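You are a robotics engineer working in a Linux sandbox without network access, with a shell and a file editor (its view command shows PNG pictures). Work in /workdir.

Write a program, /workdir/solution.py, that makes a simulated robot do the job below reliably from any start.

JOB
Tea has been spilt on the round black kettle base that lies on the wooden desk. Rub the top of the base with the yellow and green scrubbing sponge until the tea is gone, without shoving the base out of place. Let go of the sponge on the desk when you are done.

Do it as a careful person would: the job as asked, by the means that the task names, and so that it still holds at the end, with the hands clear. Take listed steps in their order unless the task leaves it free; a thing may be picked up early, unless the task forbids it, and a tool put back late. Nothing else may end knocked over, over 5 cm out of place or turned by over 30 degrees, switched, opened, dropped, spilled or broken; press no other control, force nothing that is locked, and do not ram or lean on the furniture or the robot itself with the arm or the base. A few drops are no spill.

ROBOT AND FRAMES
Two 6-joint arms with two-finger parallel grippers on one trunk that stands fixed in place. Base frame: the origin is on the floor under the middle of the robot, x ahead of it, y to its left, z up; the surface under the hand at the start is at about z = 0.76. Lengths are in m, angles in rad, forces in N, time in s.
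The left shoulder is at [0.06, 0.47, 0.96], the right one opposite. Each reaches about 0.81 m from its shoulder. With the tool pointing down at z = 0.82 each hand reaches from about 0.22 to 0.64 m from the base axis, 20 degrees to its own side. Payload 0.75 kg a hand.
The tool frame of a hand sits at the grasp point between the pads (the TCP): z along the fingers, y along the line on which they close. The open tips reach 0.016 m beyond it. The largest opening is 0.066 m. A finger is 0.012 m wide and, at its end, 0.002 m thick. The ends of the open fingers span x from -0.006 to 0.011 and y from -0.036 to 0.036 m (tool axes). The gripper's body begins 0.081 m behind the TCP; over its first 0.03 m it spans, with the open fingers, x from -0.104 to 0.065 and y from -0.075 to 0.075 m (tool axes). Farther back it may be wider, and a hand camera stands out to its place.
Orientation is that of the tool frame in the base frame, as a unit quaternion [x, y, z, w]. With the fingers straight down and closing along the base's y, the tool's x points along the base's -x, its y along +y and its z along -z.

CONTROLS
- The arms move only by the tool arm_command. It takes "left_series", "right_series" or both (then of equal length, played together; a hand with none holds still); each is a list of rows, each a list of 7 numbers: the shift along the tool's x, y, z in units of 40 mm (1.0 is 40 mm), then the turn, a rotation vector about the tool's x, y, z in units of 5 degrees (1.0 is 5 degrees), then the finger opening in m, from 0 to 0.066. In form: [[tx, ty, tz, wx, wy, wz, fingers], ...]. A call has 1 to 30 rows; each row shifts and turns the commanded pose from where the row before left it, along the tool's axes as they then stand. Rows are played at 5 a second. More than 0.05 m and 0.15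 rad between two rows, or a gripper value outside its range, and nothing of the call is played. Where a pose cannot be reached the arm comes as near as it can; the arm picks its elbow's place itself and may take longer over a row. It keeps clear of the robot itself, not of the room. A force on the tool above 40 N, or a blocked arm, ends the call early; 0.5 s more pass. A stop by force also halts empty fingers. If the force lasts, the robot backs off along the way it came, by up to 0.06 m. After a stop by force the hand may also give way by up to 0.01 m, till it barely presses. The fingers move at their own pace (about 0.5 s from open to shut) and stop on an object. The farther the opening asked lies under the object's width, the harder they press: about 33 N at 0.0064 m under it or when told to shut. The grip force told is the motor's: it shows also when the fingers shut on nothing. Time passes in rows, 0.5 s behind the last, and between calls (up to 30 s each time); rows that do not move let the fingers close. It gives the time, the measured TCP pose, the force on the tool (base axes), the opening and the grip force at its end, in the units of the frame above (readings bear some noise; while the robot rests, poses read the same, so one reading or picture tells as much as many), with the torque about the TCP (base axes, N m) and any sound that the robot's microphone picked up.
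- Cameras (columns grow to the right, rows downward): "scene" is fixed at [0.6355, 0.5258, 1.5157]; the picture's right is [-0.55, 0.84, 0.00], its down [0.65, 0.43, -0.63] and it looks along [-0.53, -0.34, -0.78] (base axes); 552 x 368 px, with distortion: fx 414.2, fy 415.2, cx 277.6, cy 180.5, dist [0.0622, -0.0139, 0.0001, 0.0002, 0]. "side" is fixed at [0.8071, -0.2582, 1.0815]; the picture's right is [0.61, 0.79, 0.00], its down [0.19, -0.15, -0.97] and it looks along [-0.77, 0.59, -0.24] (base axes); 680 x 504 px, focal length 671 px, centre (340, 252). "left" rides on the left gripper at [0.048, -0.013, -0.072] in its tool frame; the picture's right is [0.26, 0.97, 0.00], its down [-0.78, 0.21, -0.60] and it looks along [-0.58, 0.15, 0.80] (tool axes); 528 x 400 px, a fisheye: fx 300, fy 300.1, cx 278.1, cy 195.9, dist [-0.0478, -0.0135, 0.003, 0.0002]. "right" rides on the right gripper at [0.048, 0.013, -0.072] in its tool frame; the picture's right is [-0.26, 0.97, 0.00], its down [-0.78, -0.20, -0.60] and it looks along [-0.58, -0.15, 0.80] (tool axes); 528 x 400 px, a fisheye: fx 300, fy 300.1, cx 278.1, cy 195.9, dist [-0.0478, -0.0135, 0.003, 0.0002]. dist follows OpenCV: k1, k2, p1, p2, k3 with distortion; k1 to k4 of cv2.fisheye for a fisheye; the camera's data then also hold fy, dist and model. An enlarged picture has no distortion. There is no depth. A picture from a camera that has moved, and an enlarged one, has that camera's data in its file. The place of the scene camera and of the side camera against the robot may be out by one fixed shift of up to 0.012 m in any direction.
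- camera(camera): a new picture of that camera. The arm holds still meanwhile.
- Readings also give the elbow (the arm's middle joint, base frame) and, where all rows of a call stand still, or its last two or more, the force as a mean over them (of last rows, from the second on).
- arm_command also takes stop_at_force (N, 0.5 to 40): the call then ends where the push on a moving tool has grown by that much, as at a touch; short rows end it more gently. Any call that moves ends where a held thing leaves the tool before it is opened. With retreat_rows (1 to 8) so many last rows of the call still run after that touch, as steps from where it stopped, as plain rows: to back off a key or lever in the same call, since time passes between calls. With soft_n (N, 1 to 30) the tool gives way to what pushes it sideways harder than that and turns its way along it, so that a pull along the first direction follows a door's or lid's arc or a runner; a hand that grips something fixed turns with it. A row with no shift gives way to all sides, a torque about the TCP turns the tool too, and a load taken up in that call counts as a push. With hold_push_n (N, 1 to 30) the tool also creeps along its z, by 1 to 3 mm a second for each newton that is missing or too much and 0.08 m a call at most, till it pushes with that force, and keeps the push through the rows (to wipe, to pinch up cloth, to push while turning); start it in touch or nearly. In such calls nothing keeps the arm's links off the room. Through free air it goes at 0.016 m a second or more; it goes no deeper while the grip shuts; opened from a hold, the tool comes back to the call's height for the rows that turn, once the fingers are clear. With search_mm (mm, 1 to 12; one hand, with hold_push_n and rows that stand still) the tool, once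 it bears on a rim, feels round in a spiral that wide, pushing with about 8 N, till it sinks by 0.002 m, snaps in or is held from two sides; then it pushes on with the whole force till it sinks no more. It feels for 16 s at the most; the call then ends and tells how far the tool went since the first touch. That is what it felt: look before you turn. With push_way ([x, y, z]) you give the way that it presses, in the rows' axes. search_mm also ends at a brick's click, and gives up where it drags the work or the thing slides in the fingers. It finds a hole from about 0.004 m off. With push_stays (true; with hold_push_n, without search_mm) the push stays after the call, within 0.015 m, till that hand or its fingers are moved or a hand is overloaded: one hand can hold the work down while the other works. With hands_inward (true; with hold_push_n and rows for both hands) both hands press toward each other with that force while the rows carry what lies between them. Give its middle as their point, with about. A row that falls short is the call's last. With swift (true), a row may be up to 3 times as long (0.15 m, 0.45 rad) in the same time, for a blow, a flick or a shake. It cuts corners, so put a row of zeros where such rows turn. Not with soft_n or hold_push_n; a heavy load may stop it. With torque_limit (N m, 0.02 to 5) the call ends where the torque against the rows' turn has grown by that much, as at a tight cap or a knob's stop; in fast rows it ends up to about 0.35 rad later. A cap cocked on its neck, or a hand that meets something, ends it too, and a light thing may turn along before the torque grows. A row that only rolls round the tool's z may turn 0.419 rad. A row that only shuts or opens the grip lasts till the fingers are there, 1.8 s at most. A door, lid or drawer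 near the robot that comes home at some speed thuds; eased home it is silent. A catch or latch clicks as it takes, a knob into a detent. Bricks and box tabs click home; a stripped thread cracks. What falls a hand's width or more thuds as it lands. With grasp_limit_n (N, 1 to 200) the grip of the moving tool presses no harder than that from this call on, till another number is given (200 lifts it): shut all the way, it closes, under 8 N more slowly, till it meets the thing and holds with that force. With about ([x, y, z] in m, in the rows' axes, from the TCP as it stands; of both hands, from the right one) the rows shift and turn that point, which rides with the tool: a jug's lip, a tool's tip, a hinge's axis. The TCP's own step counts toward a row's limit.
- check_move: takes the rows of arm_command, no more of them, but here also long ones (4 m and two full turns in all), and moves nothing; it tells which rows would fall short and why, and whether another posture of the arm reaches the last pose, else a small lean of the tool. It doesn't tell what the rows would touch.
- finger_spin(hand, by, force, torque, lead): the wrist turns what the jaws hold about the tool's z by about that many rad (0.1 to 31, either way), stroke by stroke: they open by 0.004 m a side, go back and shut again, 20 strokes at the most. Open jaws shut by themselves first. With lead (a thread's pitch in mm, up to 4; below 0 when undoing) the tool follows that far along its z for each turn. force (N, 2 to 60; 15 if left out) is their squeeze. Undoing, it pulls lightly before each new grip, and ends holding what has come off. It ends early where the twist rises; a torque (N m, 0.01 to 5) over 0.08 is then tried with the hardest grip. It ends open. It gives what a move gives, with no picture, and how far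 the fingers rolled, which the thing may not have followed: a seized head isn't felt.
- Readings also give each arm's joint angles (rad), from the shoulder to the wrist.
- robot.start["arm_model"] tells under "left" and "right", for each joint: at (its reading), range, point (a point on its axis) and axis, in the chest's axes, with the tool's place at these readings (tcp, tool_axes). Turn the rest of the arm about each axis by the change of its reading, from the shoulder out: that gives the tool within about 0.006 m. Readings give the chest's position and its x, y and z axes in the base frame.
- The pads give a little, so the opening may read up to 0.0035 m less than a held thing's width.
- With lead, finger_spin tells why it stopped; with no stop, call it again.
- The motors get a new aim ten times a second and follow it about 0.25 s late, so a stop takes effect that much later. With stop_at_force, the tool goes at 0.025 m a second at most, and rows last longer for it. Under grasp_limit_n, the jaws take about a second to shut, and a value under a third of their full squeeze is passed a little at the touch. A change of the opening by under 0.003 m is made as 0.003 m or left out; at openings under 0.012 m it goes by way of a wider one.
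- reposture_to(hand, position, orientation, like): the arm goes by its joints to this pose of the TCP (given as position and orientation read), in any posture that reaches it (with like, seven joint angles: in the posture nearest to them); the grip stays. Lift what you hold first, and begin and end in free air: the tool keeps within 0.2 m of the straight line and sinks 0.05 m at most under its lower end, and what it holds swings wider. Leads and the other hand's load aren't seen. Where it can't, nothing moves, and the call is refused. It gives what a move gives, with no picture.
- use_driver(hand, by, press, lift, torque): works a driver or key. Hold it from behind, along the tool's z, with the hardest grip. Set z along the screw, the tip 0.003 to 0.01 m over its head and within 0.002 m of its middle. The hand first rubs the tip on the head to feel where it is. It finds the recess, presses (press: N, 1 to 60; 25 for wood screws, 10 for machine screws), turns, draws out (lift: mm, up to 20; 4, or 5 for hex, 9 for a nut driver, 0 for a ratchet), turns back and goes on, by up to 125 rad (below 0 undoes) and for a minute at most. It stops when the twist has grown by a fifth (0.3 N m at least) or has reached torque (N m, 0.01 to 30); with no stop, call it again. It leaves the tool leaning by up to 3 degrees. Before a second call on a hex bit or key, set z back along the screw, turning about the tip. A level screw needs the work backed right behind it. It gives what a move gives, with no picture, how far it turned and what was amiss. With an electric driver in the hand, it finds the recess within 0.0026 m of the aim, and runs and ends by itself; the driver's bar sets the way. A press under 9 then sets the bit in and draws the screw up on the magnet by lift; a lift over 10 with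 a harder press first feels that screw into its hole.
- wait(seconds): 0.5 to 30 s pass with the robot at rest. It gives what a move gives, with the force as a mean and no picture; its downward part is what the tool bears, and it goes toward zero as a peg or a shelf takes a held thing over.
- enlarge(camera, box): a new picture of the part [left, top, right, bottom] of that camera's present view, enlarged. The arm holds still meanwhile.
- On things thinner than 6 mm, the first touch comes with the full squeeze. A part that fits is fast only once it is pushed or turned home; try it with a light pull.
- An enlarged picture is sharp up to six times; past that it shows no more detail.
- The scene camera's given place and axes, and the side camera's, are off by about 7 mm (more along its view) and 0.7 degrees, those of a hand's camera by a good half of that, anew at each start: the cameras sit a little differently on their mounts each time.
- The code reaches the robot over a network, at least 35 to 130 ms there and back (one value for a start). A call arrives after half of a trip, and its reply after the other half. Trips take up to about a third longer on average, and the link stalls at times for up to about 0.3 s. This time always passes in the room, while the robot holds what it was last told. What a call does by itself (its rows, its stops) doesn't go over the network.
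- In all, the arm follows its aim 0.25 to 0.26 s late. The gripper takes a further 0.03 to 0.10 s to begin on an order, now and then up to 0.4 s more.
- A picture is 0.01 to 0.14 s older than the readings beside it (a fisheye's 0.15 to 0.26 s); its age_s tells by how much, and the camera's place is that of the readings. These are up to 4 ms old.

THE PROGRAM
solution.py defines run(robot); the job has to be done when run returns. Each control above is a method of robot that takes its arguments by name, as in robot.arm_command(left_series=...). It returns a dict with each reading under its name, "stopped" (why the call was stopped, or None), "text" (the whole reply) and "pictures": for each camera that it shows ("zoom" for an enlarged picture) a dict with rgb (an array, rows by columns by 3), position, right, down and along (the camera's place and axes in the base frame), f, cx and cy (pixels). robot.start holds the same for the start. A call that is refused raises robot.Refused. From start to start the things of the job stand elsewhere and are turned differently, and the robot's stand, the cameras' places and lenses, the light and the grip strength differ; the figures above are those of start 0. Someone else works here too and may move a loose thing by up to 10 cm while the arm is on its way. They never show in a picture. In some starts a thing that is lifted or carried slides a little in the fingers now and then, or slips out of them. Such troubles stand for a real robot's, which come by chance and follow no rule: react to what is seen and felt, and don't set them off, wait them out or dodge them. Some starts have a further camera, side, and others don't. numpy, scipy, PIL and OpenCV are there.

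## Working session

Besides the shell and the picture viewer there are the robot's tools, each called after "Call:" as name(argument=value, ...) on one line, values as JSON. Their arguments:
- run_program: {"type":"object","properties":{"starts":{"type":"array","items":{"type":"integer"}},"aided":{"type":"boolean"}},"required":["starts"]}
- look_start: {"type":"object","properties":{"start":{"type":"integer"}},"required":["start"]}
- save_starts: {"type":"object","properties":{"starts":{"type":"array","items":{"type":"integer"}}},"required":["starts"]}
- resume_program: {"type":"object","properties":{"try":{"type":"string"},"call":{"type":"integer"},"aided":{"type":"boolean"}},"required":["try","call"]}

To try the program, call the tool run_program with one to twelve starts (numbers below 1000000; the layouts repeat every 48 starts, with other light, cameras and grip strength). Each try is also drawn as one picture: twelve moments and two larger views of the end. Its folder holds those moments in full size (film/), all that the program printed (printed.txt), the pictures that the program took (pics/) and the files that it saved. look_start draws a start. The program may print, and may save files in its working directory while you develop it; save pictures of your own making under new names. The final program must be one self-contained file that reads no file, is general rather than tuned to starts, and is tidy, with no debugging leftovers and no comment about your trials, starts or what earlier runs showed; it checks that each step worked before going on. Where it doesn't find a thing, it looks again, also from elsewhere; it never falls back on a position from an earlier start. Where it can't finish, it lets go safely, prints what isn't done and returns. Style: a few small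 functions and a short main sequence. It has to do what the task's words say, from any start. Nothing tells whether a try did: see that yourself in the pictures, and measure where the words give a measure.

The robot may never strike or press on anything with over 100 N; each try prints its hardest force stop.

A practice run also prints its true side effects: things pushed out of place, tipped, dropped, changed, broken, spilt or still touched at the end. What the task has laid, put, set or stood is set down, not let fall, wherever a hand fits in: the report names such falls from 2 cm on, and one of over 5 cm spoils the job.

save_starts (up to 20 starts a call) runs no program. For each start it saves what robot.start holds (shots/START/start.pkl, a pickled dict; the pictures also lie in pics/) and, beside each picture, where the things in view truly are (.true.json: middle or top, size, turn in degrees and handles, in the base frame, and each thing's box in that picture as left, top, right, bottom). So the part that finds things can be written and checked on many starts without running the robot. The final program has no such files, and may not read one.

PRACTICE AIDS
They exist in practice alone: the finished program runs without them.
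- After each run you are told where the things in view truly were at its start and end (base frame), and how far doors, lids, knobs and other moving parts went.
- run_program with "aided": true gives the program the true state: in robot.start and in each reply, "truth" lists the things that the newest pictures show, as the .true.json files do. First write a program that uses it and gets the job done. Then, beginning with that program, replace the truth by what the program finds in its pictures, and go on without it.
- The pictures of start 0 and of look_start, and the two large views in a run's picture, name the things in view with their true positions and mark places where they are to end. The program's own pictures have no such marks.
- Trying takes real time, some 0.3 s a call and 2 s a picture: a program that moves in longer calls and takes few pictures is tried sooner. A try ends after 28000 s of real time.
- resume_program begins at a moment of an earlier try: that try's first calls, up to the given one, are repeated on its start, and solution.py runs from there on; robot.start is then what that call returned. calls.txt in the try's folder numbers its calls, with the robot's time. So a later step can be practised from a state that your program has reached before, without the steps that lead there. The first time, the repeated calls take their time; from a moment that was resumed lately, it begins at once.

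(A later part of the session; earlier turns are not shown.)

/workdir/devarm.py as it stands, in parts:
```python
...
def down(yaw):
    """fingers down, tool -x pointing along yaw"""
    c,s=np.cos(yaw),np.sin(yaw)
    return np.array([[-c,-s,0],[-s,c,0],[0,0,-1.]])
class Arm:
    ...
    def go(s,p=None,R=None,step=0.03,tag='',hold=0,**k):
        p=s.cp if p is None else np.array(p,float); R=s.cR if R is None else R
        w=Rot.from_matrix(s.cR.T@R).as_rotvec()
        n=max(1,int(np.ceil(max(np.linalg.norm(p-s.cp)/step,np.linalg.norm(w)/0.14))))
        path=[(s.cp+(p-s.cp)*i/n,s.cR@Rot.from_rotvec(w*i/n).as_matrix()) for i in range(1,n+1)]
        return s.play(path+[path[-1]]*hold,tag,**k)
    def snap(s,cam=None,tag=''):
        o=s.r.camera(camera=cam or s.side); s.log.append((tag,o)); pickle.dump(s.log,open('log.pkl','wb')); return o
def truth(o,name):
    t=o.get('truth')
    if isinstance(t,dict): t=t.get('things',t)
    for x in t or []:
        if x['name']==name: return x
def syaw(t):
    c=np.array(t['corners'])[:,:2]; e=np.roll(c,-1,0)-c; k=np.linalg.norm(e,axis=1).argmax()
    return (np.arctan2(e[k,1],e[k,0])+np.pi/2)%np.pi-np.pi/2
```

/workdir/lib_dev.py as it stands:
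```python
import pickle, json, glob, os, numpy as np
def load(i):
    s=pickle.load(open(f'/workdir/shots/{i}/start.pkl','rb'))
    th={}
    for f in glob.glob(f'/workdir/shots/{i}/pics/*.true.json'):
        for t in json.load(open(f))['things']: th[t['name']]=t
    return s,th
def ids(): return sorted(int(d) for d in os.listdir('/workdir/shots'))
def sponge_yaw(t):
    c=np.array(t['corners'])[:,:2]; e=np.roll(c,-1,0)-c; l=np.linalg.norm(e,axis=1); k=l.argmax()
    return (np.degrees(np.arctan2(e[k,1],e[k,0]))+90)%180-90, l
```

Call:
run_program(starts=[3], aided=true)

```text
start 3: the program ran to its end; ended at 22 s after 29 calls; force stops 0; side effects: none; picture: runs/004_start3/film.png
truly, at the start (base frame, m): sponge middle [0.29, 0.03, 0.776]; gooseneck holder middle [0.493, 0.389, 0.801], turned -90.0 degrees; soldering iron middle [0.591, 0.463, 0.869], turned -6.0 degrees; kettle base middle [0.44, 0.12, 0.771], turned -90.0 degrees; usb stick middle [0.534, 0.449, 0.764], turned 110.0 degrees; parts bag middle [0.635, 0.29, 0.77], turned -75.0 degrees; iron cord middle [0.604, 0.127, 0.795]; small measuring cup middle [0.625, 0.415, 0.785], turned -90.0 degrees; needle-nose pliers middle [0.456, 0.498, 0.765], turned -140.0 degrees; cordless drill trigger middle [0.74, 0.357, 0.935], slid to -0.0 (shut 0.0, open 0.008); screwdriver middle [0.667, 0.506, 1.055], turned -90.0 degrees; cordless drill middle [0.74, 0.334, 0.885], turned 180.0 degrees; soldering station power switch middle [0.61, -0.154, 0.819], turned to -12.0 degrees (shut -12.0, open 12.0); drill chuck middle [0.74, 0.427, 0.982], turned to -0.0 degrees (shut 0.0, open 360.0); soldering station heat dial middle [0.606, -0.116, 0.788], turned to 0.0 degrees (shut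 0.0, open 180.0); solder reel middle [0.562, -0.21, 0.796], turned -90.0 degrees
truly, at the end (base frame, m): sponge middle [0.29, 0.03, 0.776]; kettle base middle [0.44, 0.12, 0.771], turned -90.0 degrees; iron cord middle [0.604, 0.127, 0.795]; soldering station heat dial middle [0.606, -0.116, 0.788], turned to 0.0 degrees (shut 0.0, open 180.0); soldering station power switch middle [0.61, -0.154, 0.819], turned to -12.0 degrees (shut -12.0, open 12.0); solder reel middle [0.562, -0.21, 0.796], turned -90.0 degrees; gooseneck holder middle [0.493, 0.389, 0.801], turned -90.0 degrees; parts bag middle [0.635, 0.29, 0.77], turned -75.0 degrees; soldering station middle [0.673, -0.11, 0.805], turned -90.0 degrees
truly, parts that move: cordless drill trigger slides from 0 (shut) to 8 (open) mm: -0 at the start, -0 to -0 on the way, -0 at the end; soldering station power switch turns from -12 (shut) to 12 (open) degrees: -12 at the start, -12 to -12 on the way, -12 at the end; drill chuck turns from 0 (shut) to 360 (open) degrees: -0 at the start, -0 to -0 on the way, -0 at the end; soldering station heat dial turns from 0 (shut) to 180 (open) degrees: 0 at the start, 0 to 0 on the way, 0 at the end
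 0.0807 0.9558] d=[34.9 50.7  5.8] dR=[ 1.4 -0.7  4.5] F=[-3.1 29.6 -3.8] op=0.066 gf=0.0 
still    t=4.8 p=[0.3247 0.0803 0.9559] d=[34.7 50.3  5.9] dR=[ 1.4 -0.7  4.5] F=[-3.4 29.5 -3.5] op=0.066 gf=0.2 
down     t=6.2 p=[0.3085 0.0634 0.8902] d=[18.5 33.4 10.2] dR=[-0.  -0.8  0.2] F=[ 2.4 -3.4  5.6] op=0.066 gf=0.1 
down     t=7.3 p=[0.3093 0.0614 0.8499] d=[19.3 31.4  9.9] dR=[-0.  -0.7  0. ] F=[ 2.3 -4.4  5.3] op=0.066 gf=0.1 
down     t=8.3 p=[0.3094 0.0613 0.83  ] d=[19.4 31.3 10. ] dR=[-0.  -0.7  0. ] F=[ 2.1 -3.8  6. ] op=0.066 gf=0.1 
[0, 0.003, 0] t=9.5 p=[0.3082 0.0645 0.8257] d=[18.2 31.5  5.7] dR=[ 0.3 -0.5 -0.1] F=[ 2.6 -5.7  4. ] op=0.066 gf=0.1 
[0, 0.003, 0] t=10.3 p=[0.3079 0.0676 0.8233] d=[17.9 31.6  3.3] dR=[ 0.6 -0.3 -0.1] F=[ 4.2 -8.6  2.4] op=0.066 gf=0.1 
[0, 0.003, 0] t=11.2 p=[0.3071 0.0701 0.8206] d=[17.1 31.1  0.6] dR=[ 0.9 -0.2 -0.1] F=[  5.5 -10.6   0.3] op=0.066 gf=0.1 
[0, -0.003, 0] t=12.0 p=[0.3074 0.0703 0.8206] d=[17.4 34.3  0.6] dR=[ 0.9 -0.2 -0.1] F=[-3.   4.5 -0.7] op=0.066 gf=0.0 
[0, -0.003, 0] t=12.8 p=[0.3084 0.067  0.8235] d=[18.4 34.   3.5] dR=[ 0.5 -0.5 -0.1] F=[-7.9 14.8  0.8] op=0.066 gf=0.1 
[0, -0.003, 0] t=13.6 p=[0.3095 0.0641 0.8256] d=[19.5 34.1  5.6] dR=[ 0.3 -0.5 -0.1] F=[-8.2 16.3  1. ] op=0.066 gf=0.0 
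[0.003, 0, 0] t=14.4 p=[0.3101 0.0631 0.8266] d=[17.1 33.1  6.6] dR=[ 0.3 -0.5 -0.1] F=[-9.8 14.6  1.4] op=0.066 gf=0.1 
[0.003, 0, 0] t=15.3 p=[0.3119 0.0616 0.8264] d=[15.9 31.6  6.4] dR=[ 0.3 -0.5 -0.1] F=[-10.2  15.    0.4] op=0.066 gf=0.0 
[-0.003, 0, 0] t=16.1 p=[0.312  0.0615 0.8264] d=[19.  31.5  6.4] dR=[ 0.3 -0.5 -0.1] F=[-2.   1.7  2.4] op=0.066 gf=0.0 
[-0.003, 0, 0] t=16.9 p=[0.3104 0.0615 0.8258] d=[20.4 31.5  5.8] dR=[ 0.5 -0.5 -0.1] F=[ 4.1 -6.4  3.7] op=0.066 gf=0.1 
[0, 0, 0.003] t=17.7 p=[0.3098 0.0612 0.8255] d=[19.8 31.2  2.5] dR=[ 0.5 -0.5 -0.1] F=[ 4.9 -5.8  1. ] op=0.066 gf=0.0 
[0, 0, 0.003] t=18.6 p=[0.3091 0.062  0.8252] d=[19.1 32.  -0.8] dR=[ 0.6 -0.3 -0.1] F=[ 5.5 -9.1 -2.2] op=0.066 gf=0.1 
[0, 0, 0.003] t=19.4 p=[0.3082 0.0635 0.8253] d=[18.2 33.5 -3.7] dR=[ 1.  -0.1 -0.1] F=[ 4.7 -7.6 -3.4] op=0.066 gf=0.0 
[0, 0, -0.003] t=20.2 p=[0.3081 0.0636 0.8253] d=[18.1 33.6 -0.7] dR=[ 1.  -0.1 -0.1] F=[ 3.6 -5.  -1.7] op=0.066 gf=0.1 
[0, 0, -0.003] t=21.0 p=[0.3086 0.0626 0.8254] d=[18.6 32.6  2.4] dR=[ 0.7 -0.2 -0.1] F=[ 4.8 -8.8  1.3] op=0.066 gf=0.2 
[0, 0, -0.003] t=21.8 p=[0.3085 0.0626 0.8244] d=[18.5 32.6  4.4] dR=[ 0.6 -0.3 -0.2] F=[ 4.8 -6.9  1.5] op=0.066 gf=0.1
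```

```bash
cd /workdir; ls runs/* runs/004_start3/*; head -30 runs/004_start3/printed.txt | cut -c1-400; head -8 runs/004_start3/calls.txt | cut -c1-300
```

```text
runs/004_start3/calls.txt
runs/004_start3/film.png
runs/004_start3/log.pkl
runs/004_start3/printed.txt
runs/004_start3/solution.py

runs/004_start3:
calls.txt
film
film.png
log.pkl
pics
printed.txt
solution.py

runs/004_start3/film:
00_0s.png
01_0s.png
02_6s.png
03_6s.png
04_9s.png
05_9s.png
06_14s.png
07_14s.png
08_20s.png
09_20s.png
10_22s.png
11_22s.png

runs/004_start3/pics:
000_left.json
000_left.png
000_right.json
000_right.png
000_scene.json
000_scene.png
000_side.json
000_side.png
004_left.json
004_left.png
007_left.json
007_left.png
009_left.json
009_left.png
011_left.json
011_left.png
012_side.json
012_side.png
013_scene.json
013_scene.png
032_left.json
032_left.png
<class 'list'> [{'name': 'sponge', 'centre': [0.29, 0.03, 0.776], 'corners': [[0.335, 0.0, 0.763], [0.335, 0.06, 0.763], [0.245, 0.06, 0.789], [0.245, 0.0, 0.763]], 'top_z': 0.792}, {'name': 'gooseneck holder', 'centre': [0.493, 0.389, 0.801], 'size': [0.129, 0.096, 0.082], 'yaw': -90.0, 'tilt': 0, 'foot_top_z': [
above    t=2.4 p=[0.3259 0.0818 0.9558] d=[35.9 51.8  5.8] dR=[ 1.4 -0.6  4.6] F=[-6.2 36.  -5.4] op=0.066 gf=0.1 
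t: 2.4
left_position: [0.3259, 0.0818, 0.9558]
left_orientation: [-0.04, 0.999, 0.012, 0.005]
left_contact_force: [-6.2, 36.0, -5.4]
left_torque: [-2.2, 0.26, 0.63]
left_opening: 0.066
left_finger_force: 0.1
left_joint angles: [0.979, 0.426, 0.0, 1.321, -0.019, 1.408, 1.061]
left_elbow: [0.1601, 0.322, 1.209]
left hand out of reach, approached as far as the arm can: row 9 (row 9: the arm would meet the other arm; short by 0.008 m and 0.0 rad)
right_position: [0.3624, -0.0465, 1.0319]
right_orientation: [0.002, 1.0, -0.018, -0.002]
right_contact_force: [8.1, -2.1, 7.4]
right_torque: [0.93, -0.2, 0.47]
right_opening: 0.0631
right_finger_force: 0.0
right_joint angles: [0.958, 0.689, 0.0, 0.618, -0.019, 1.866, 0.955]
right_elbow: [0.1961, -0.2761, 1.154]
left joints allow a turn about the tool's z of: [4.014, -1.92]
chest position: [0.0001, 0.0, 0.9599]
chest axes: [[1.0, 0.0, 0.0], [0.0, 1.0, 0.0], [0.0, 0.0, 1.0]]
dict_keys(['stopped', 'text', 't', 'left_position', 'left_orientation', 'left_contact_force', 'left_torque', 'left_opening', 'left_finger_force', 'left_joint angles', 'left_elbow', 'left hand out of reach, approached as far as the arm can', 'right_position', 'right_orientation', 'right_contact_force', 'right_torque', 'right_opening', 'right_finger_force', 'right_joint angles', 'right_elbow', "left
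still    t=3.6 p=[0.3249 0.0807 0.9558] d=[34.9 50.7  5.8] dR=[ 1.4 -0.7  4.5] F=[-3.1 29.6 -3.8] op=0.066 gf=0.0 
still    t=4.8 p=[0.3247 0.0803 0.9559] d=[34.7 50.3  5.9] dR=[ 1.4 -0.7  4.5] F=[-3.4 29.5 -3.5] op=0.066 gf=0.2 
down     t=6.2 p=[0.3085 0.0634 0.8902] d=[18.5 33.4 10.2] dR=[-0.  -0.8  0.2] F=[ 2.4 -3.4  5.6] op=0.066 gf=0.1 
down     t=7.3 p=[0.3093 0.0614 0.8499] d=[19.3 31.4  9.9] dR=[-0.  -0.7  0. ] F=[ 2.3 -4.4  5.3] op=0.066 gf=0.1 
down     t=8.3 p=[0.3094 0.0613 0.83  ] d=[19.4 31.3 10. ] dR=[-0.  -0.7  0. ] F=[ 2.1 -3.8  6. ] op=0.066 gf=0.1 
[0, 0.003, 0] t=9.5 p=[0.3082 0.0645 0.8257] d=[18.2 31.5  5.7] dR=[ 0.3 -0.5 -0.1] F=[ 2.6 -5.7  4. ] op=0.066 gf=0.1 
1 2.4 s arm_command
2 3.6 s arm_command
3 4.8 s arm_command
4 5.0 s camera
5 6.2 s arm_command
6 6.3 s camera
7 7.3 s arm_command
8 7.5 s camera
```

View /workdir/runs/004_start3/film.png

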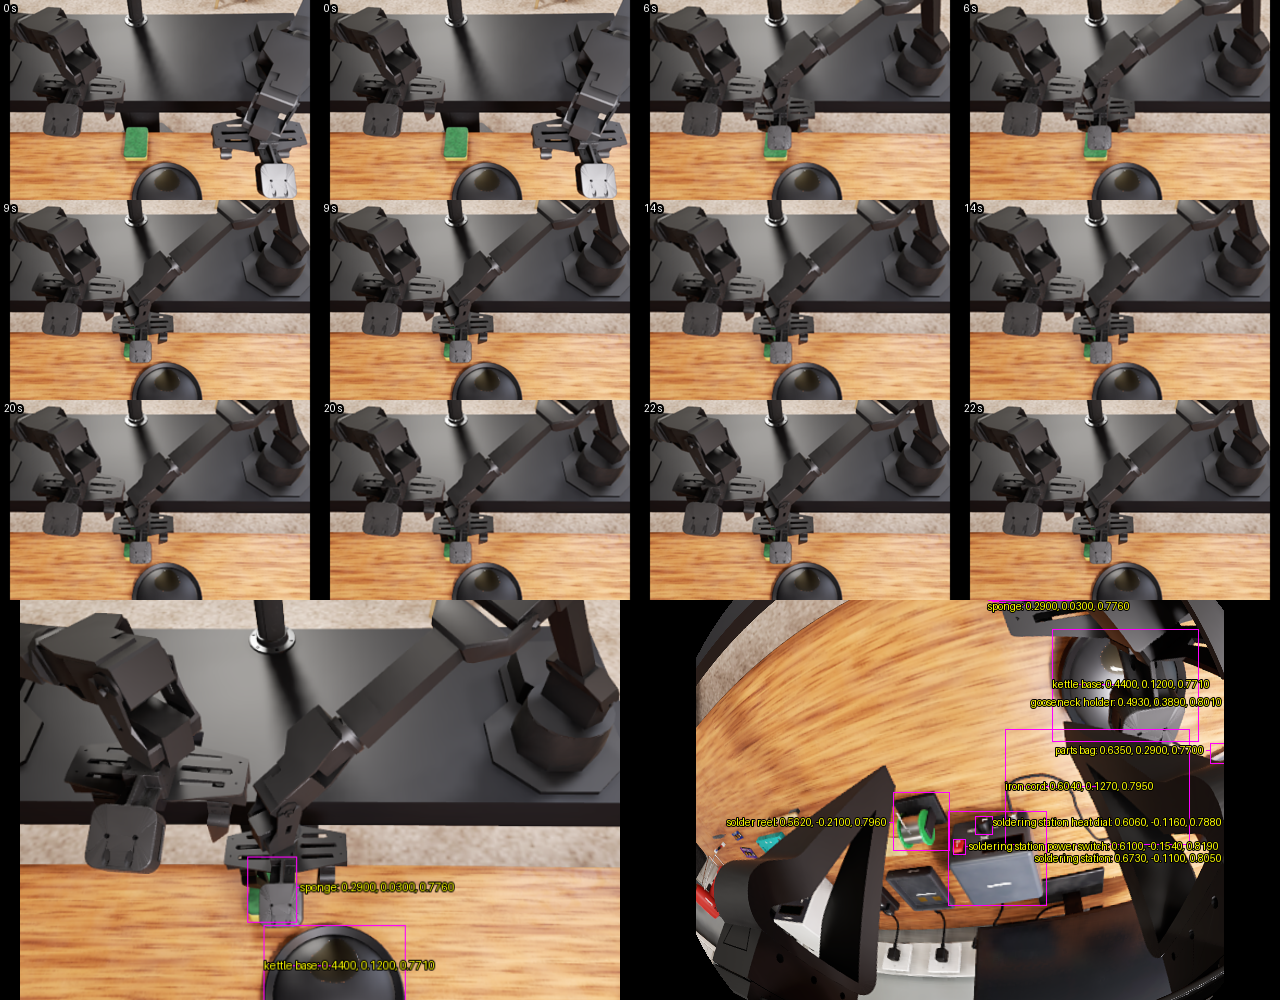

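```bash
cd /workdir; cat > geo.py <<'E'
import numpy as np, cv2
def cam_R(c):
    M=np.array([c['right'],c['down'],c['along']],float).T
    U,_,V=np.linalg.svd(M); return U@V
def proj_cam(c,P):
    P=np.asarray(P,float); x,y,z=P[...,0],P[...,1],P[...,2]; k=c.get('dist'); r=np.hypot(x,y)+1e-12
    if c.get('model')=='fisheye':
        t=np.arctan2(r,z); d=t*(1+k[0]*t**2+k[1]*t**4+k[2]*t**6+k[3]*t**8); u,v=x*d/r,y*d/r
    else:
        u,v=x/z,y/z
        if k is not None:
            q=u*u+v*v; s=1+k[0]*q+k[1]*q*q+k[4]*q**3
            u,v=u*s+2*k[2]*u*v+k[3]*(q+2*u*u),v*s+k[2]*(q+2*v*v)+2*k[3]*u*v
    return np.stack([c['f']*u+c['cx'],c.get('fy',c['f'])*v+c['cy']],-1)
def proj(c,P): return proj_cam(c,(np.asarray(P)-c['position'])@cam_R(c))
E
cat > v1.py <<'E'
import pickle,sys; from geo import *
from scipy.spatial.transform import Rotation as Rot
L=pickle.load(open('runs/004_start3/log.pkl','rb'))
ims=[]
for tag,o in L:
    if 'left' not in o['pictures']: continue
    c=o['pictures']['left']; im=cv2.resize(c['rgb'],None,fx=1.5,fy=1.5)
    if 'left_position' not in o: print(o.keys(),o['text'])
    for z in (0.792,):
        P=np.array([[.335,0,z],[.335,.06,z],[.245,.06,z],[.245,0,z]])
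        for u in proj(c,P): cv2.circle(im,tuple(int(x*1.5) for x in u),3,(255,0,0),-1)
    ims.append(im)
cv2.imwrite('my/a.png',np.vstack([np.hstack(ims[:2]),np.hstack(ims[2:4])])[...,::-1])
E
python3 v1.py
```

```text
dict_keys(['stopped', 'text', 'taken', 'truth', 'pictures']) taken
dict_keys(['stopped', 'text', 'taken', 'truth', 'pictures']) taken
dict_keys(['stopped', 'text', 'taken', 'truth', 'pictures']) taken
dict_keys(['stopped', 'text', 'taken', 'truth', 'pictures']) taken
dict_keys(['stopped', 'text', 'taken', 'truth', 'pictures']) taken
```

View /workdir/my/a.png

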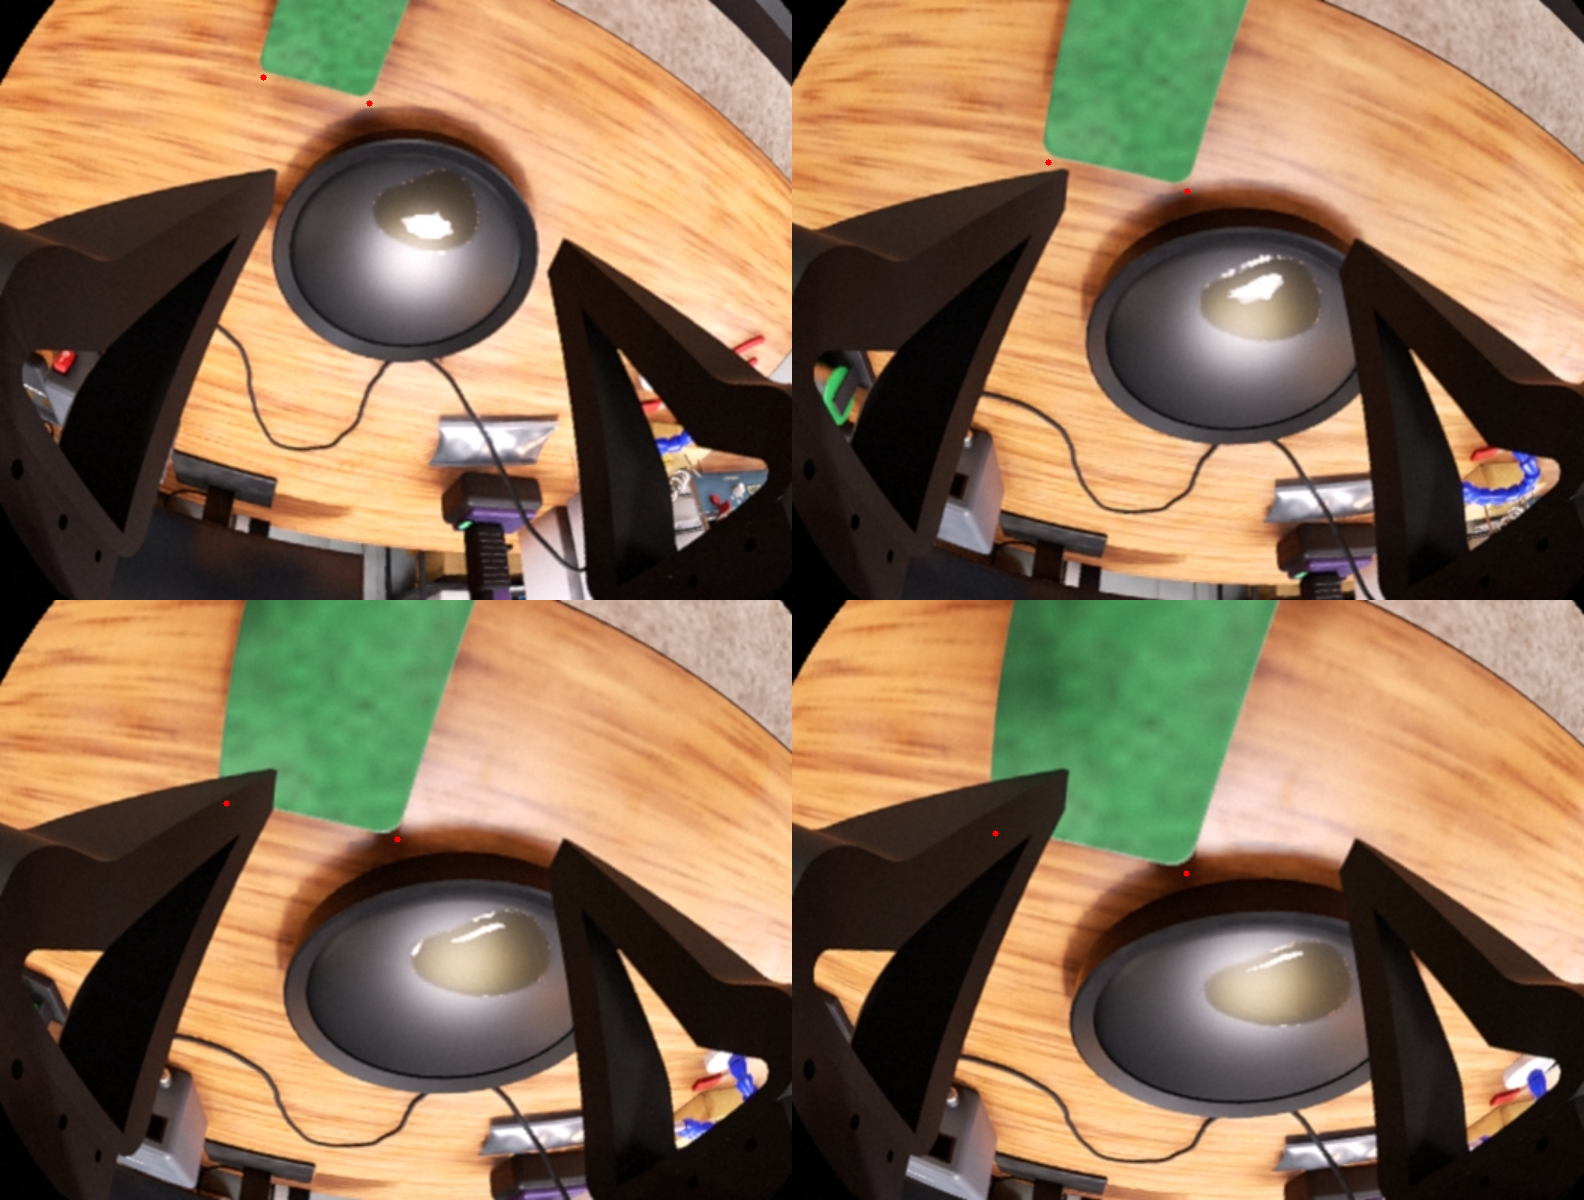

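```bash
cd /workdir; cat >> devarm.py <<'E'
def settle(a,p,n=3,tol=0.0015,axes=(1,1,0),tag='fix'):
    for _ in range(n):
        e=(np.array(p)-a.p)*axes
        if np.linalg.norm(e)<tol: break
        a.go(a.cp+e,tag=tag)
E
cat > solution.py <<'E'
import sys; sys.path.insert(0,'/workdir')
from devarm import *
def run(robot):
    b=Arm(robot,'right'); b.go([0.28,-0.36,1.05],tag='park')
    a=Arm(robot,'left')
    sp=truth(robot.start,'sponge'); c=np.array(sp['centre']); y=syaw(sp)
    a.go([c[0],c[1],0.90],down(y),tag='above'); a.snap(tag='h90')
    a.go([c[0],c[1],0.82],tag='down'); settle(a,[c[0],c[1],0.82]); a.snap(tag='h82')
    a.go(a.cp+[0,0,-0.02],step=0.005,tag='in'); a.snap(tag='in1')
    a.go(a.cp+[0,0,-0.014],step=0.005,tag='in'); o=a.snap(tag='in2'); print(truth(o,'sponge'))
    robot.enlarge(camera='side',box=[150,250,450,480])
    a.g=0.05; a.go(hold=3,tag='shut'); a.snap(tag='shut')
    a.g=0.04; a.go(hold=3,tag='shut'); a.snap(tag='shut')
    a.go(a.cp+[0,0,0.06],step=0.02,tag='lift'); o=a.snap(tag='lift'); print(truth(o,'sponge'))
    a.snap('side')
E
cat > mont.py <<'E'
import sys,glob,cv2,numpy as np
# mont.py out cols width files...
out,cols,w=sys.argv[1],int(sys.argv[2]),int(sys.argv[3]); ims=[]
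for f in sys.argv[4:]:
    im=cv2.imread(f); im=cv2.resize(im,(w,int(w*im.shape[0]/im.shape[1])),interpolation=cv2.INTER_AREA)
    cv2.putText(im,'/'.join(f.split('/')[-3::2])[:-4] if 'runs' in f else f.split('/')[-1][:-4],(3,14),0,0.45,(255,255,0),1); ims.append(im)
h=max(i.shape[0] for i in ims); ims=[np.pad(i,((0,h-i.shape[0]),(0,0),(0,0))) for i in ims]
while len(ims)%cols: ims.append(ims[0]*0)
cv2.imwrite(out,np.vstack([np.hstack(ims[i:i+cols]) for i in range(0,len(ims),cols)]))
E
```

```text
(no output)
```

Call:
run_program(starts=[3], aided=true)

```text
start 3: the program ran to its end; ended at 18 s after 20 calls; force stops 0; side effects: none; picture: runs/005_start3/film.png
truly, at the start (base frame, m): sponge middle [0.29, 0.03, 0.776]; gooseneck holder middle [0.493, 0.389, 0.801], turned -90.0 degrees; soldering iron middle [0.591, 0.463, 0.869], turned -6.0 degrees; kettle base middle [0.44, 0.12, 0.771], turned -90.0 degrees; usb stick middle [0.534, 0.449, 0.764], turned 110.0 degrees; parts bag middle [0.635, 0.29, 0.77], turned -75.0 degrees; iron cord middle [0.604, 0.127, 0.795]; small measuring cup middle [0.625, 0.415, 0.785], turned -90.0 degrees; needle-nose pliers middle [0.456, 0.498, 0.765], turned -140.0 degrees; cordless drill trigger middle [0.74, 0.357, 0.935], slid to -0.0 (shut 0.0, open 0.008); screwdriver middle [0.667, 0.506, 1.055], turned -90.0 degrees; cordless drill middle [0.74, 0.334, 0.885], turned 180.0 degrees; soldering station power switch middle [0.61, -0.154, 0.819], turned to -12.0 degrees (shut -12.0, open 12.0); drill chuck middle [0.74, 0.427, 0.982], turned to -0.0 degrees (shut 0.0, open 360.0); soldering station heat dial middle [0.606, -0.116, 0.788], turned to 0.0 degrees (shut 0.0, open 180.0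); solder reel middle [0.562, -0.21, 0.796], turned -90.0 degrees
truly, at the end (base frame, m): sponge middle [0.288, 0.032, 0.776]; kettle base middle [0.44, 0.12, 0.771], turned -90.0 degrees; iron cord middle [0.604, 0.127, 0.795]; flux brush middle [0.515, -0.51, 0.769], turned -90.0 degrees; lithium cell middle [0.548, -0.431, 0.769], turned -85.0 degrees; driver board middle [0.555, -0.31, 0.764], turned -82.0 degrees; test cradle clamp middle [0.6, -0.543, 0.847], turned to 105.0 degrees (shut 0.0, open 105.0); soldering station middle [0.673, -0.11, 0.805], turned -90.0 degrees; gooseneck holder middle [0.493, 0.389, 0.801], turned -90.0 degrees; parts bag middle [0.635, 0.29, 0.77], turned -75.0 degrees; lithium cell middle [0.61, -0.441, 0.769], turned -85.0 degrees
truly, parts that move: cordless drill trigger slides from 0 (shut) to 8 (open) mm: -0 at the start, -0 to -0 on the way, -0 at the end; soldering station power switch turns from -12 (shut) to 12 (open) degrees: -12 at the start, -12 to -12 on the way, -12 at the end; drill chuck turns from 0 (shut) to 360 (open) degrees: -0 at the start, -0 to -0 on the way, -0 at the end; soldering station heat dial turns from 0 (shut) to 180 (open) degrees: 0 at the start, 0 to 0 on the way, 0 at the end; test cradle clamp turns from 0 (shut) to 105 (open) degrees: 105 at the start, 105 to 105 on the way, 105 at the end
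park     t=3.0 p=[ 0.2815 -0.3561  1.0511] d=[1.5 3.9 1.1] dR=[ 0.7 -0.1  0.1] F=[10.   5.6  3.7] op=0.066 gf=0.0 
above    t=5.6 p=[0.2914 0.0321 0.9017] d=[1.4 2.1 1.7] dR=[ 0.1 -0.3 -0.1] F=[-8.1 16.9 -2.3] op=0.066 gf=0.1 
down     t=7.0 p=[0.2937 0.0271 0.8245] d=[ 3.7 -2.9  4.5] dR=[-0.2 -0.6 -0.1] F=[ 2.7 -3.3  5.7] op=0.066 gf=0.1 
fix      t=7.8 p=[0.289  0.0319 0.8168] d=[ 2.7 -1.  -3.2] dR=[ 0.3 -0.3 -0.1] F=[ 5.1 -9.4  3. ] op=0.066 gf=0.0 
fix      t=8.6 p=[0.2887 0.0321 0.8165] d=[ 1.4  1.1 -3.5] dR=[ 0.5 -0.3 -0.1] F=[-3.9  7.4 -0.6] op=0.066 gf=0.0 
fix      t=9.4 p=[0.2893 0.0311 0.818 ] d=[ 0.7  2.2 -2. ] dR=[ 0.3 -0.3 -0.1] F=[-6.5 14.6 -0.8] op=0.066 gf=0.0 
in       t=11.2 p=[0.2908 0.0281 0.8049] d=[ 2.2 -0.8  4.9] dR=[-0.1 -0.6 -0.1] F=[-1.7  1.8  5.6] op=0.066 gf=0.1 
in       t=12.5 p=[0.2921 0.0269 0.794 ] d=[ 3.5 -2.   8. ] dR=[-0.3 -0.8 -0.1] F=[ 1.1 -2.4  7.7] op=0.066 gf=0.0 
{'name': 'sponge', 'centre': [0.29, 0.03, 0.777], 'corners': [[0.335, 0.0, 0.766], [0.334, 0.061, 0.789], [0.246, 0.061, 0.776], [0.245, 0.0, 0.766]], 'top_z': 0.794}
shut     t=14.3 p=[0.2925 0.0272 0.7928] d=[ 3.9 -1.7  6.8] dR=[-0.3 -1.  -0.3] F=[ 2.4 -4.8  3.7] op=0.0492 gf=3.4 stopped in row 1 (left hand): the held thing left the tool; the commanded pose is now the measured one
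shut     t=16.0 p=[0.2925 0.0271 0.7931] d=[ 3.9 -1.8  7.1] dR=[-0.3 -1.  -0.2] F=[ 2.  -4.7  2.5] op=0.0406 gf=4.9 
lift     t=17.9 p=[0.2901 0.0317 0.8385] d=[ 1.5  2.8 -7.5] dR=[ 1.  -0.1 -0.1] F=[ 1.9 -4.8  0.1] op=0.0391 gf=0.1 stopped in row 3 (left hand): the held thing left the tool; the commanded pose is now the measured one
{'name': 'sponge', 'centre': [0.288, 0.032, 0.776], 'corners': [[0.333, 0.002, 0.763], [0.334, 0.062, 0.763], [0.244, 0.063, 0.763], [0.243, 0.003, 0.763]], 'top_z': 0.792}
```

```bash
cd /workdir; d=$(ls -d runs/* | tail -1); python3 mont.py my/a.png 3 528 $(ls $d/pics/*.png | grep -v /000_); cat $d/calls.txt | tr '\n' ';'
```

```text
1 3.0 s arm_command;2 5.6 s arm_command;3 5.7 s camera;4 7.0 s arm_command;5 7.8 s arm_command;6 8.6 s arm_command;7 9.4 s arm_command;8 9.6 s camera;9 11.2 s arm_command;10 11.3 s camera;11 12.5 s arm_command;12 12.7 s camera;13 12.8 s enlarge;14 14.3 s arm_command;15 14.4 s camera;16 16.0 s arm_command;17 16.1 s camera;18 17.9 s arm_command;19 18.1 s camera;20 18.2 s camera;
```

View /workdir/my/a.png

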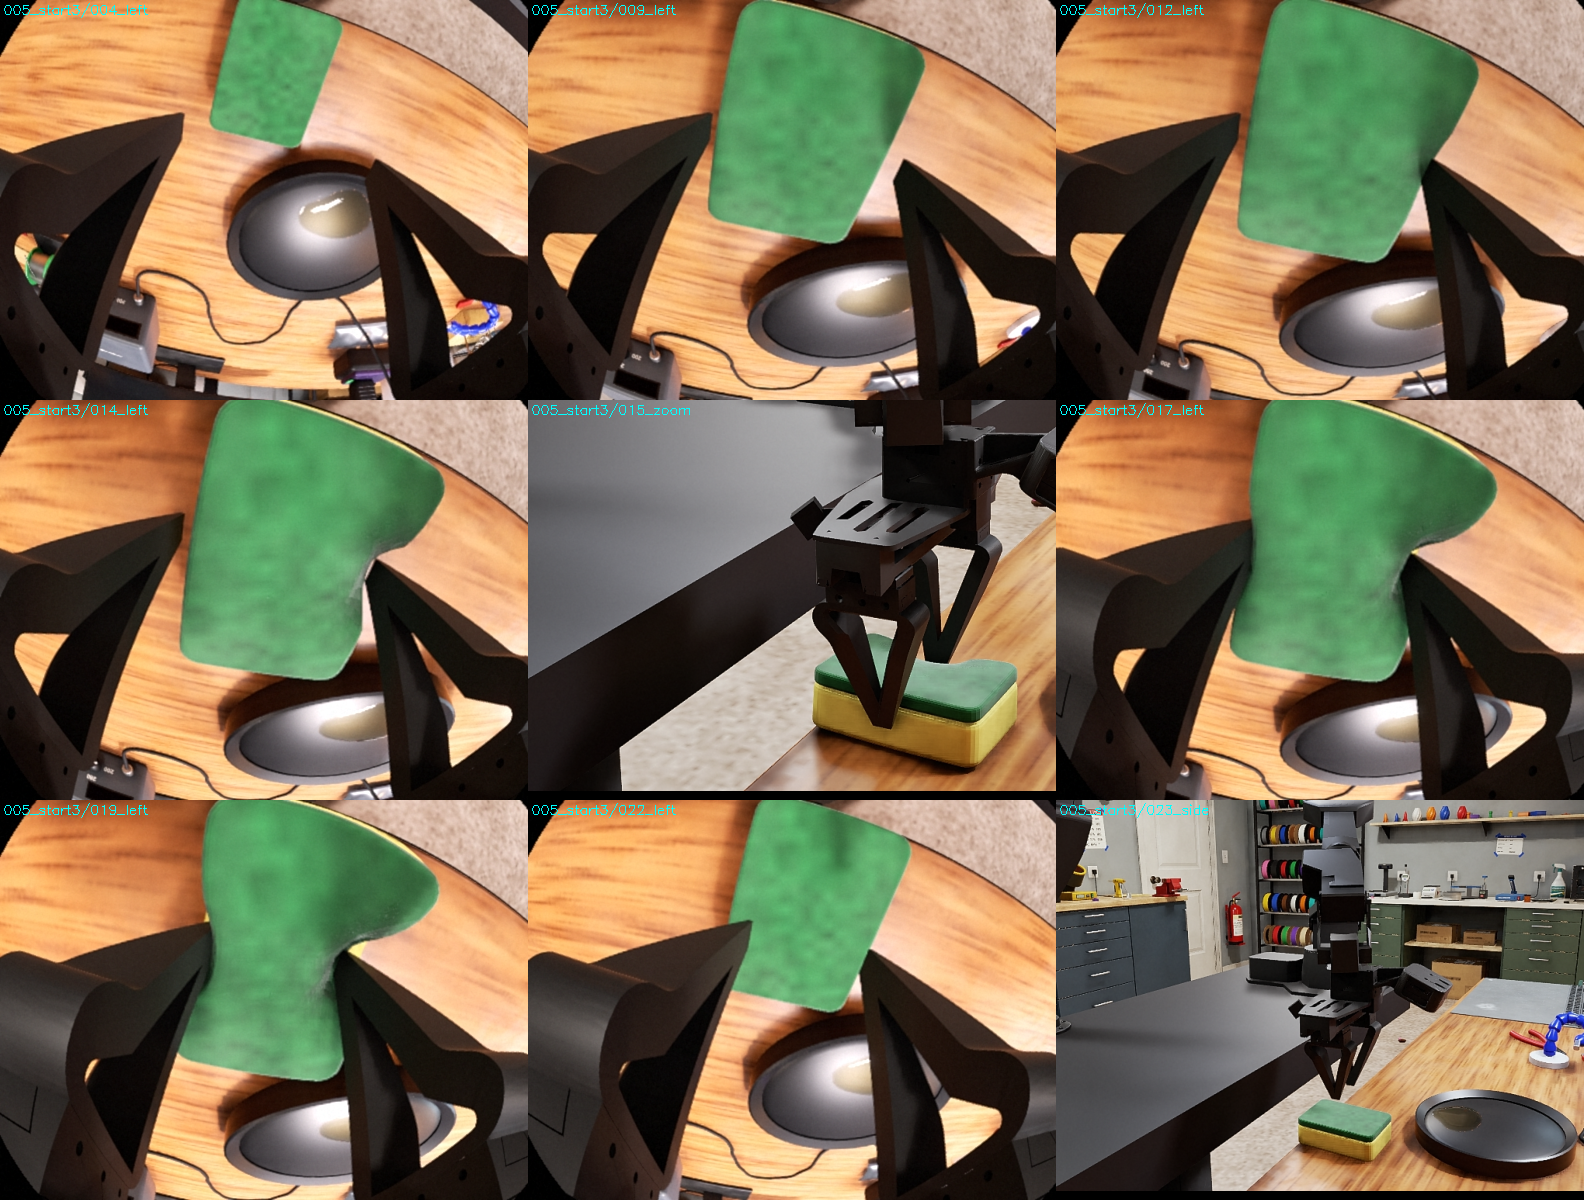

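```bash
cd /workdir; cat >> geo.py <<'E'
def topview(c,centre,z,half,res):
    n=int(round(2*half/res))+1; g=np.linspace(-half,half,n)
    X,Y=np.meshgrid(centre[0]+g,centre[1]+g)
    P=(np.dstack([X,Y,np.full_like(X,z)])-c['position'])@cam_R(c)
    uv=proj_cam(c,P).astype(np.float32)
    return cv2.remap(c['rgb'],uv[...,0],uv[...,1],cv2.INTER_LINEAR)
E
cat > v2.py <<'E'
from lib_dev import *; from geo import *
out={}
for i in ids():
    s,th=load(i); sp=th['sponge']
    for n,c in s['pictures'].items():
        im=topview(c,sp['centre'],0.792,0.1,0.0005).astype(float)
        r,g,b=im.transpose(2,0,1)
        m=((g>1.15*r)&(g>1.1*b)&(g>30)).astype(np.uint8)
        k,lab,st,ce=cv2.connectedComponentsWithStats(m)
        if k<2: continue
        j=1+st[1:,4].argmax(); pts=np.argwhere(lab==j)[:,::-1].astype(np.float32)
        (cx,cy),(w,h),an=cv2.minAreaRect(pts); w,h=sorted([w*.5,h*.5])
        if st[j,4]*.25>4500 and st[j,4]*.25/(w*h)>0.93: out.setdefault(n,[]).append([w,h,(cx-200)*.5,(cy-200)*.5,c['along'][2]])
for n,v in out.items():
    v=np.array(v); print(n,len(v),np.median(v,0).round(1),v.std(0).round(1), abs(v[:,2:4]).max(0))
v=np.array(out['scene']); print(v[v[:,4]<-0.8].round(1))
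# fingertips
ims=[]
for side,bs in (('left',[(150,95),(345,140)]),('right',[(160,140),(350,100)])):
  for x,y in bs:
    ims.append(np.hstack([cv2.resize(load(i)[0]['pictures'][side]['rgb'][y:y+60,x:x+60],None,fx=3,fy=3,interpolation=cv2.INTER_NEAREST) for i in range(10)]))
cv2.imwrite('my/a.png',np.vstack(ims)[...,::-1])
E
python3 v2.py
```

```text
scene 57 [64.8 94.4  1.8  0.2 -0.7] [1.9 1.7 9.6 9.  0.1] [28.03367615 22.70175171]
right 33 [63.6 93.1  0.4 -3.8 -0.8] [ 1.6  2.2  9.2 10.4  0. ] [24.8258667  25.16392517]
left 26 [63.8 93.6  1.4  4.2 -0.8] [ 4.3  4.9 16.8 21.4  0. ] [34.96710205 49.70901108]
side 45 [68.2 95.4  2.9  0.1 -0.4] [ 3.4  3.7  9.8 11.4  0.1] [22.11654663 27.21990967]
[[ 63.8  93.7   6.6   5.9  -0.8]
 [ 63.4  95.2  -2.9   4.4  -0.8]
 [ 65.   95.1  -2.7 -10.   -0.8]]
```

View /workdir/my/a.png

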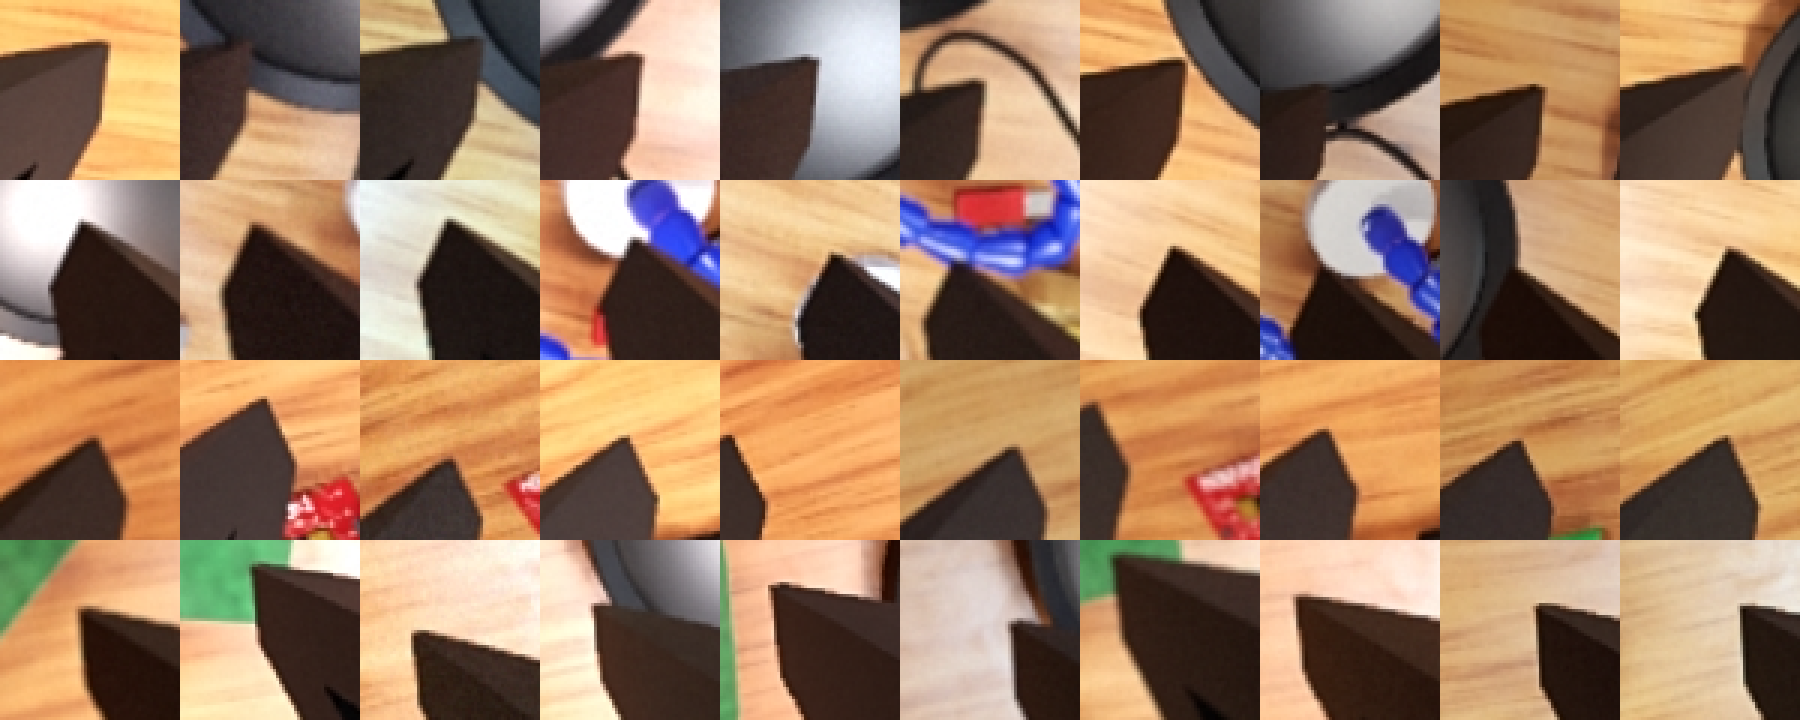

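```bash
cd /workdir; cat >> devarm.py <<'E'
class Kin:
    J=[0,1,3,4,5,6]
    def __init__(s,start,side):
        m=start['arm_model'][side]; C=np.array(start['chest axes']).T; o=np.array(start['chest position'])
        s.at=np.array(m['at'])[s.J]; s.pt=np.array(m['point'])[s.J]@C.T+o; s.ax=np.array(m['axis'])[s.J]@C.T
        s.ax/=np.linalg.norm(s.ax,axis=1)[:,None]
        s.tcp=C@m['tcp']+o; s.R0=Rot.from_matrix(C@np.array(m['tool_axes']).T).as_matrix(); s.rng=np.array(m['range'])[s.J]
    def fk(s,q):
        R=np.eye(3); t=np.zeros(3); ax=[]; pt=[]
        for a,p,d in zip(s.ax,s.pt,q-s.at):
            ax.append(R@a); pt.append(R@p+t); Q=Rot.from_rotvec(a*d).as_matrix(); t=t+R@(p-Q@p); R=R@Q
        p=R@s.tcp+t; ax=np.array(ax)
        return p,R@s.R0,np.vstack([np.cross(ax,p-np.array(pt)).T,ax.T])
    def ik(s,p,R,q):
        q=np.array(q,float)
        for _ in range(40):
            P,Q,J=s.fk(q); e=np.r_[p-P,Rot.from_matrix(R@Q.T).as_rotvec()]
            if np.abs(e).max()<1e-6: break
            d=np.linalg.solve(J.T@J+1e-5*np.eye(6),J.T@e); q=q+d*min(1,0.3/np.abs(d).max())
        return q
E
cat > solution.py <<'E'
import sys; sys.path.insert(0,'/workdir')
from devarm import *
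def run(robot):
    Arm.say=lambda s,tag='':None
    b=Arm(robot,'right'); b.go([0.28,-0.36,1.05],tag='park')
    a=Arm(robot,'left'); rec=[]
    def note(): rec.append((a.cp.copy(),a.cR.copy(),a.p,a.R,np.array(a.o['left_joint angles']),a.F,a.o['stopped']))
    note()
    c=np.array([0.33,0.05,0.86]); a.go(c,down(0)); note()
    rng=np.random.default_rng(0)
    for i in range(60):
        sc=[0.004,0.012][i%2]
        a.go(c+rng.normal(0,sc,3),down(0)@Rot.from_rotvec(rng.normal(0,sc*4,3)).as_matrix(),step=0.01,hold=(i//20)); note()
    pickle.dump((robot.start,rec),open('rec.pkl','wb'))
E
cat > v3.py <<'E'
from devarm import *; import glob
import matplotlib; matplotlib.use('Agg'); import matplotlib.pyplot as plt
fig,ax=plt.subplots(2,6,figsize=(18,6))
for r,f in enumerate(sorted(glob.glob('runs/*/rec.pkl'))[-2:]):
    st,rec=pickle.load(open(f,'rb')); K=Kin(st,'left'); Q=[];C=[]
    for cp,cR,p,R,q,F,s in rec:
        q=q[K.J]; Q.append(q); C.append(K.ik(cp,cR,q))
    print('fk err',np.abs([K.fk(r[4][K.J])[0]-r[2] for r in rec]).max(0))
    Q=np.array(Q);C=np.array(C)
    for j in range(6): ax[r,j].scatter((C[2:,j]-Q[1:-1,j])*1000,(C[2:,j]-Q[2:,j])*1000,c=np.arange(60)//20); ax[r,j].grid()
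plt.tight_layout(); plt.savefig('my/a.png',dpi=80)
E
python3 -c "import matplotlib; print(matplotlib.__version__)"
```

```text
Traceback (most recent call last):
  File "<string>", line 1, in <module>
    import matplotlib; print(matplotlib.__version__)
    ^^^^^^^^^^^^^^^^^
ModuleNotFoundError: No module named 'matplotlib'
```

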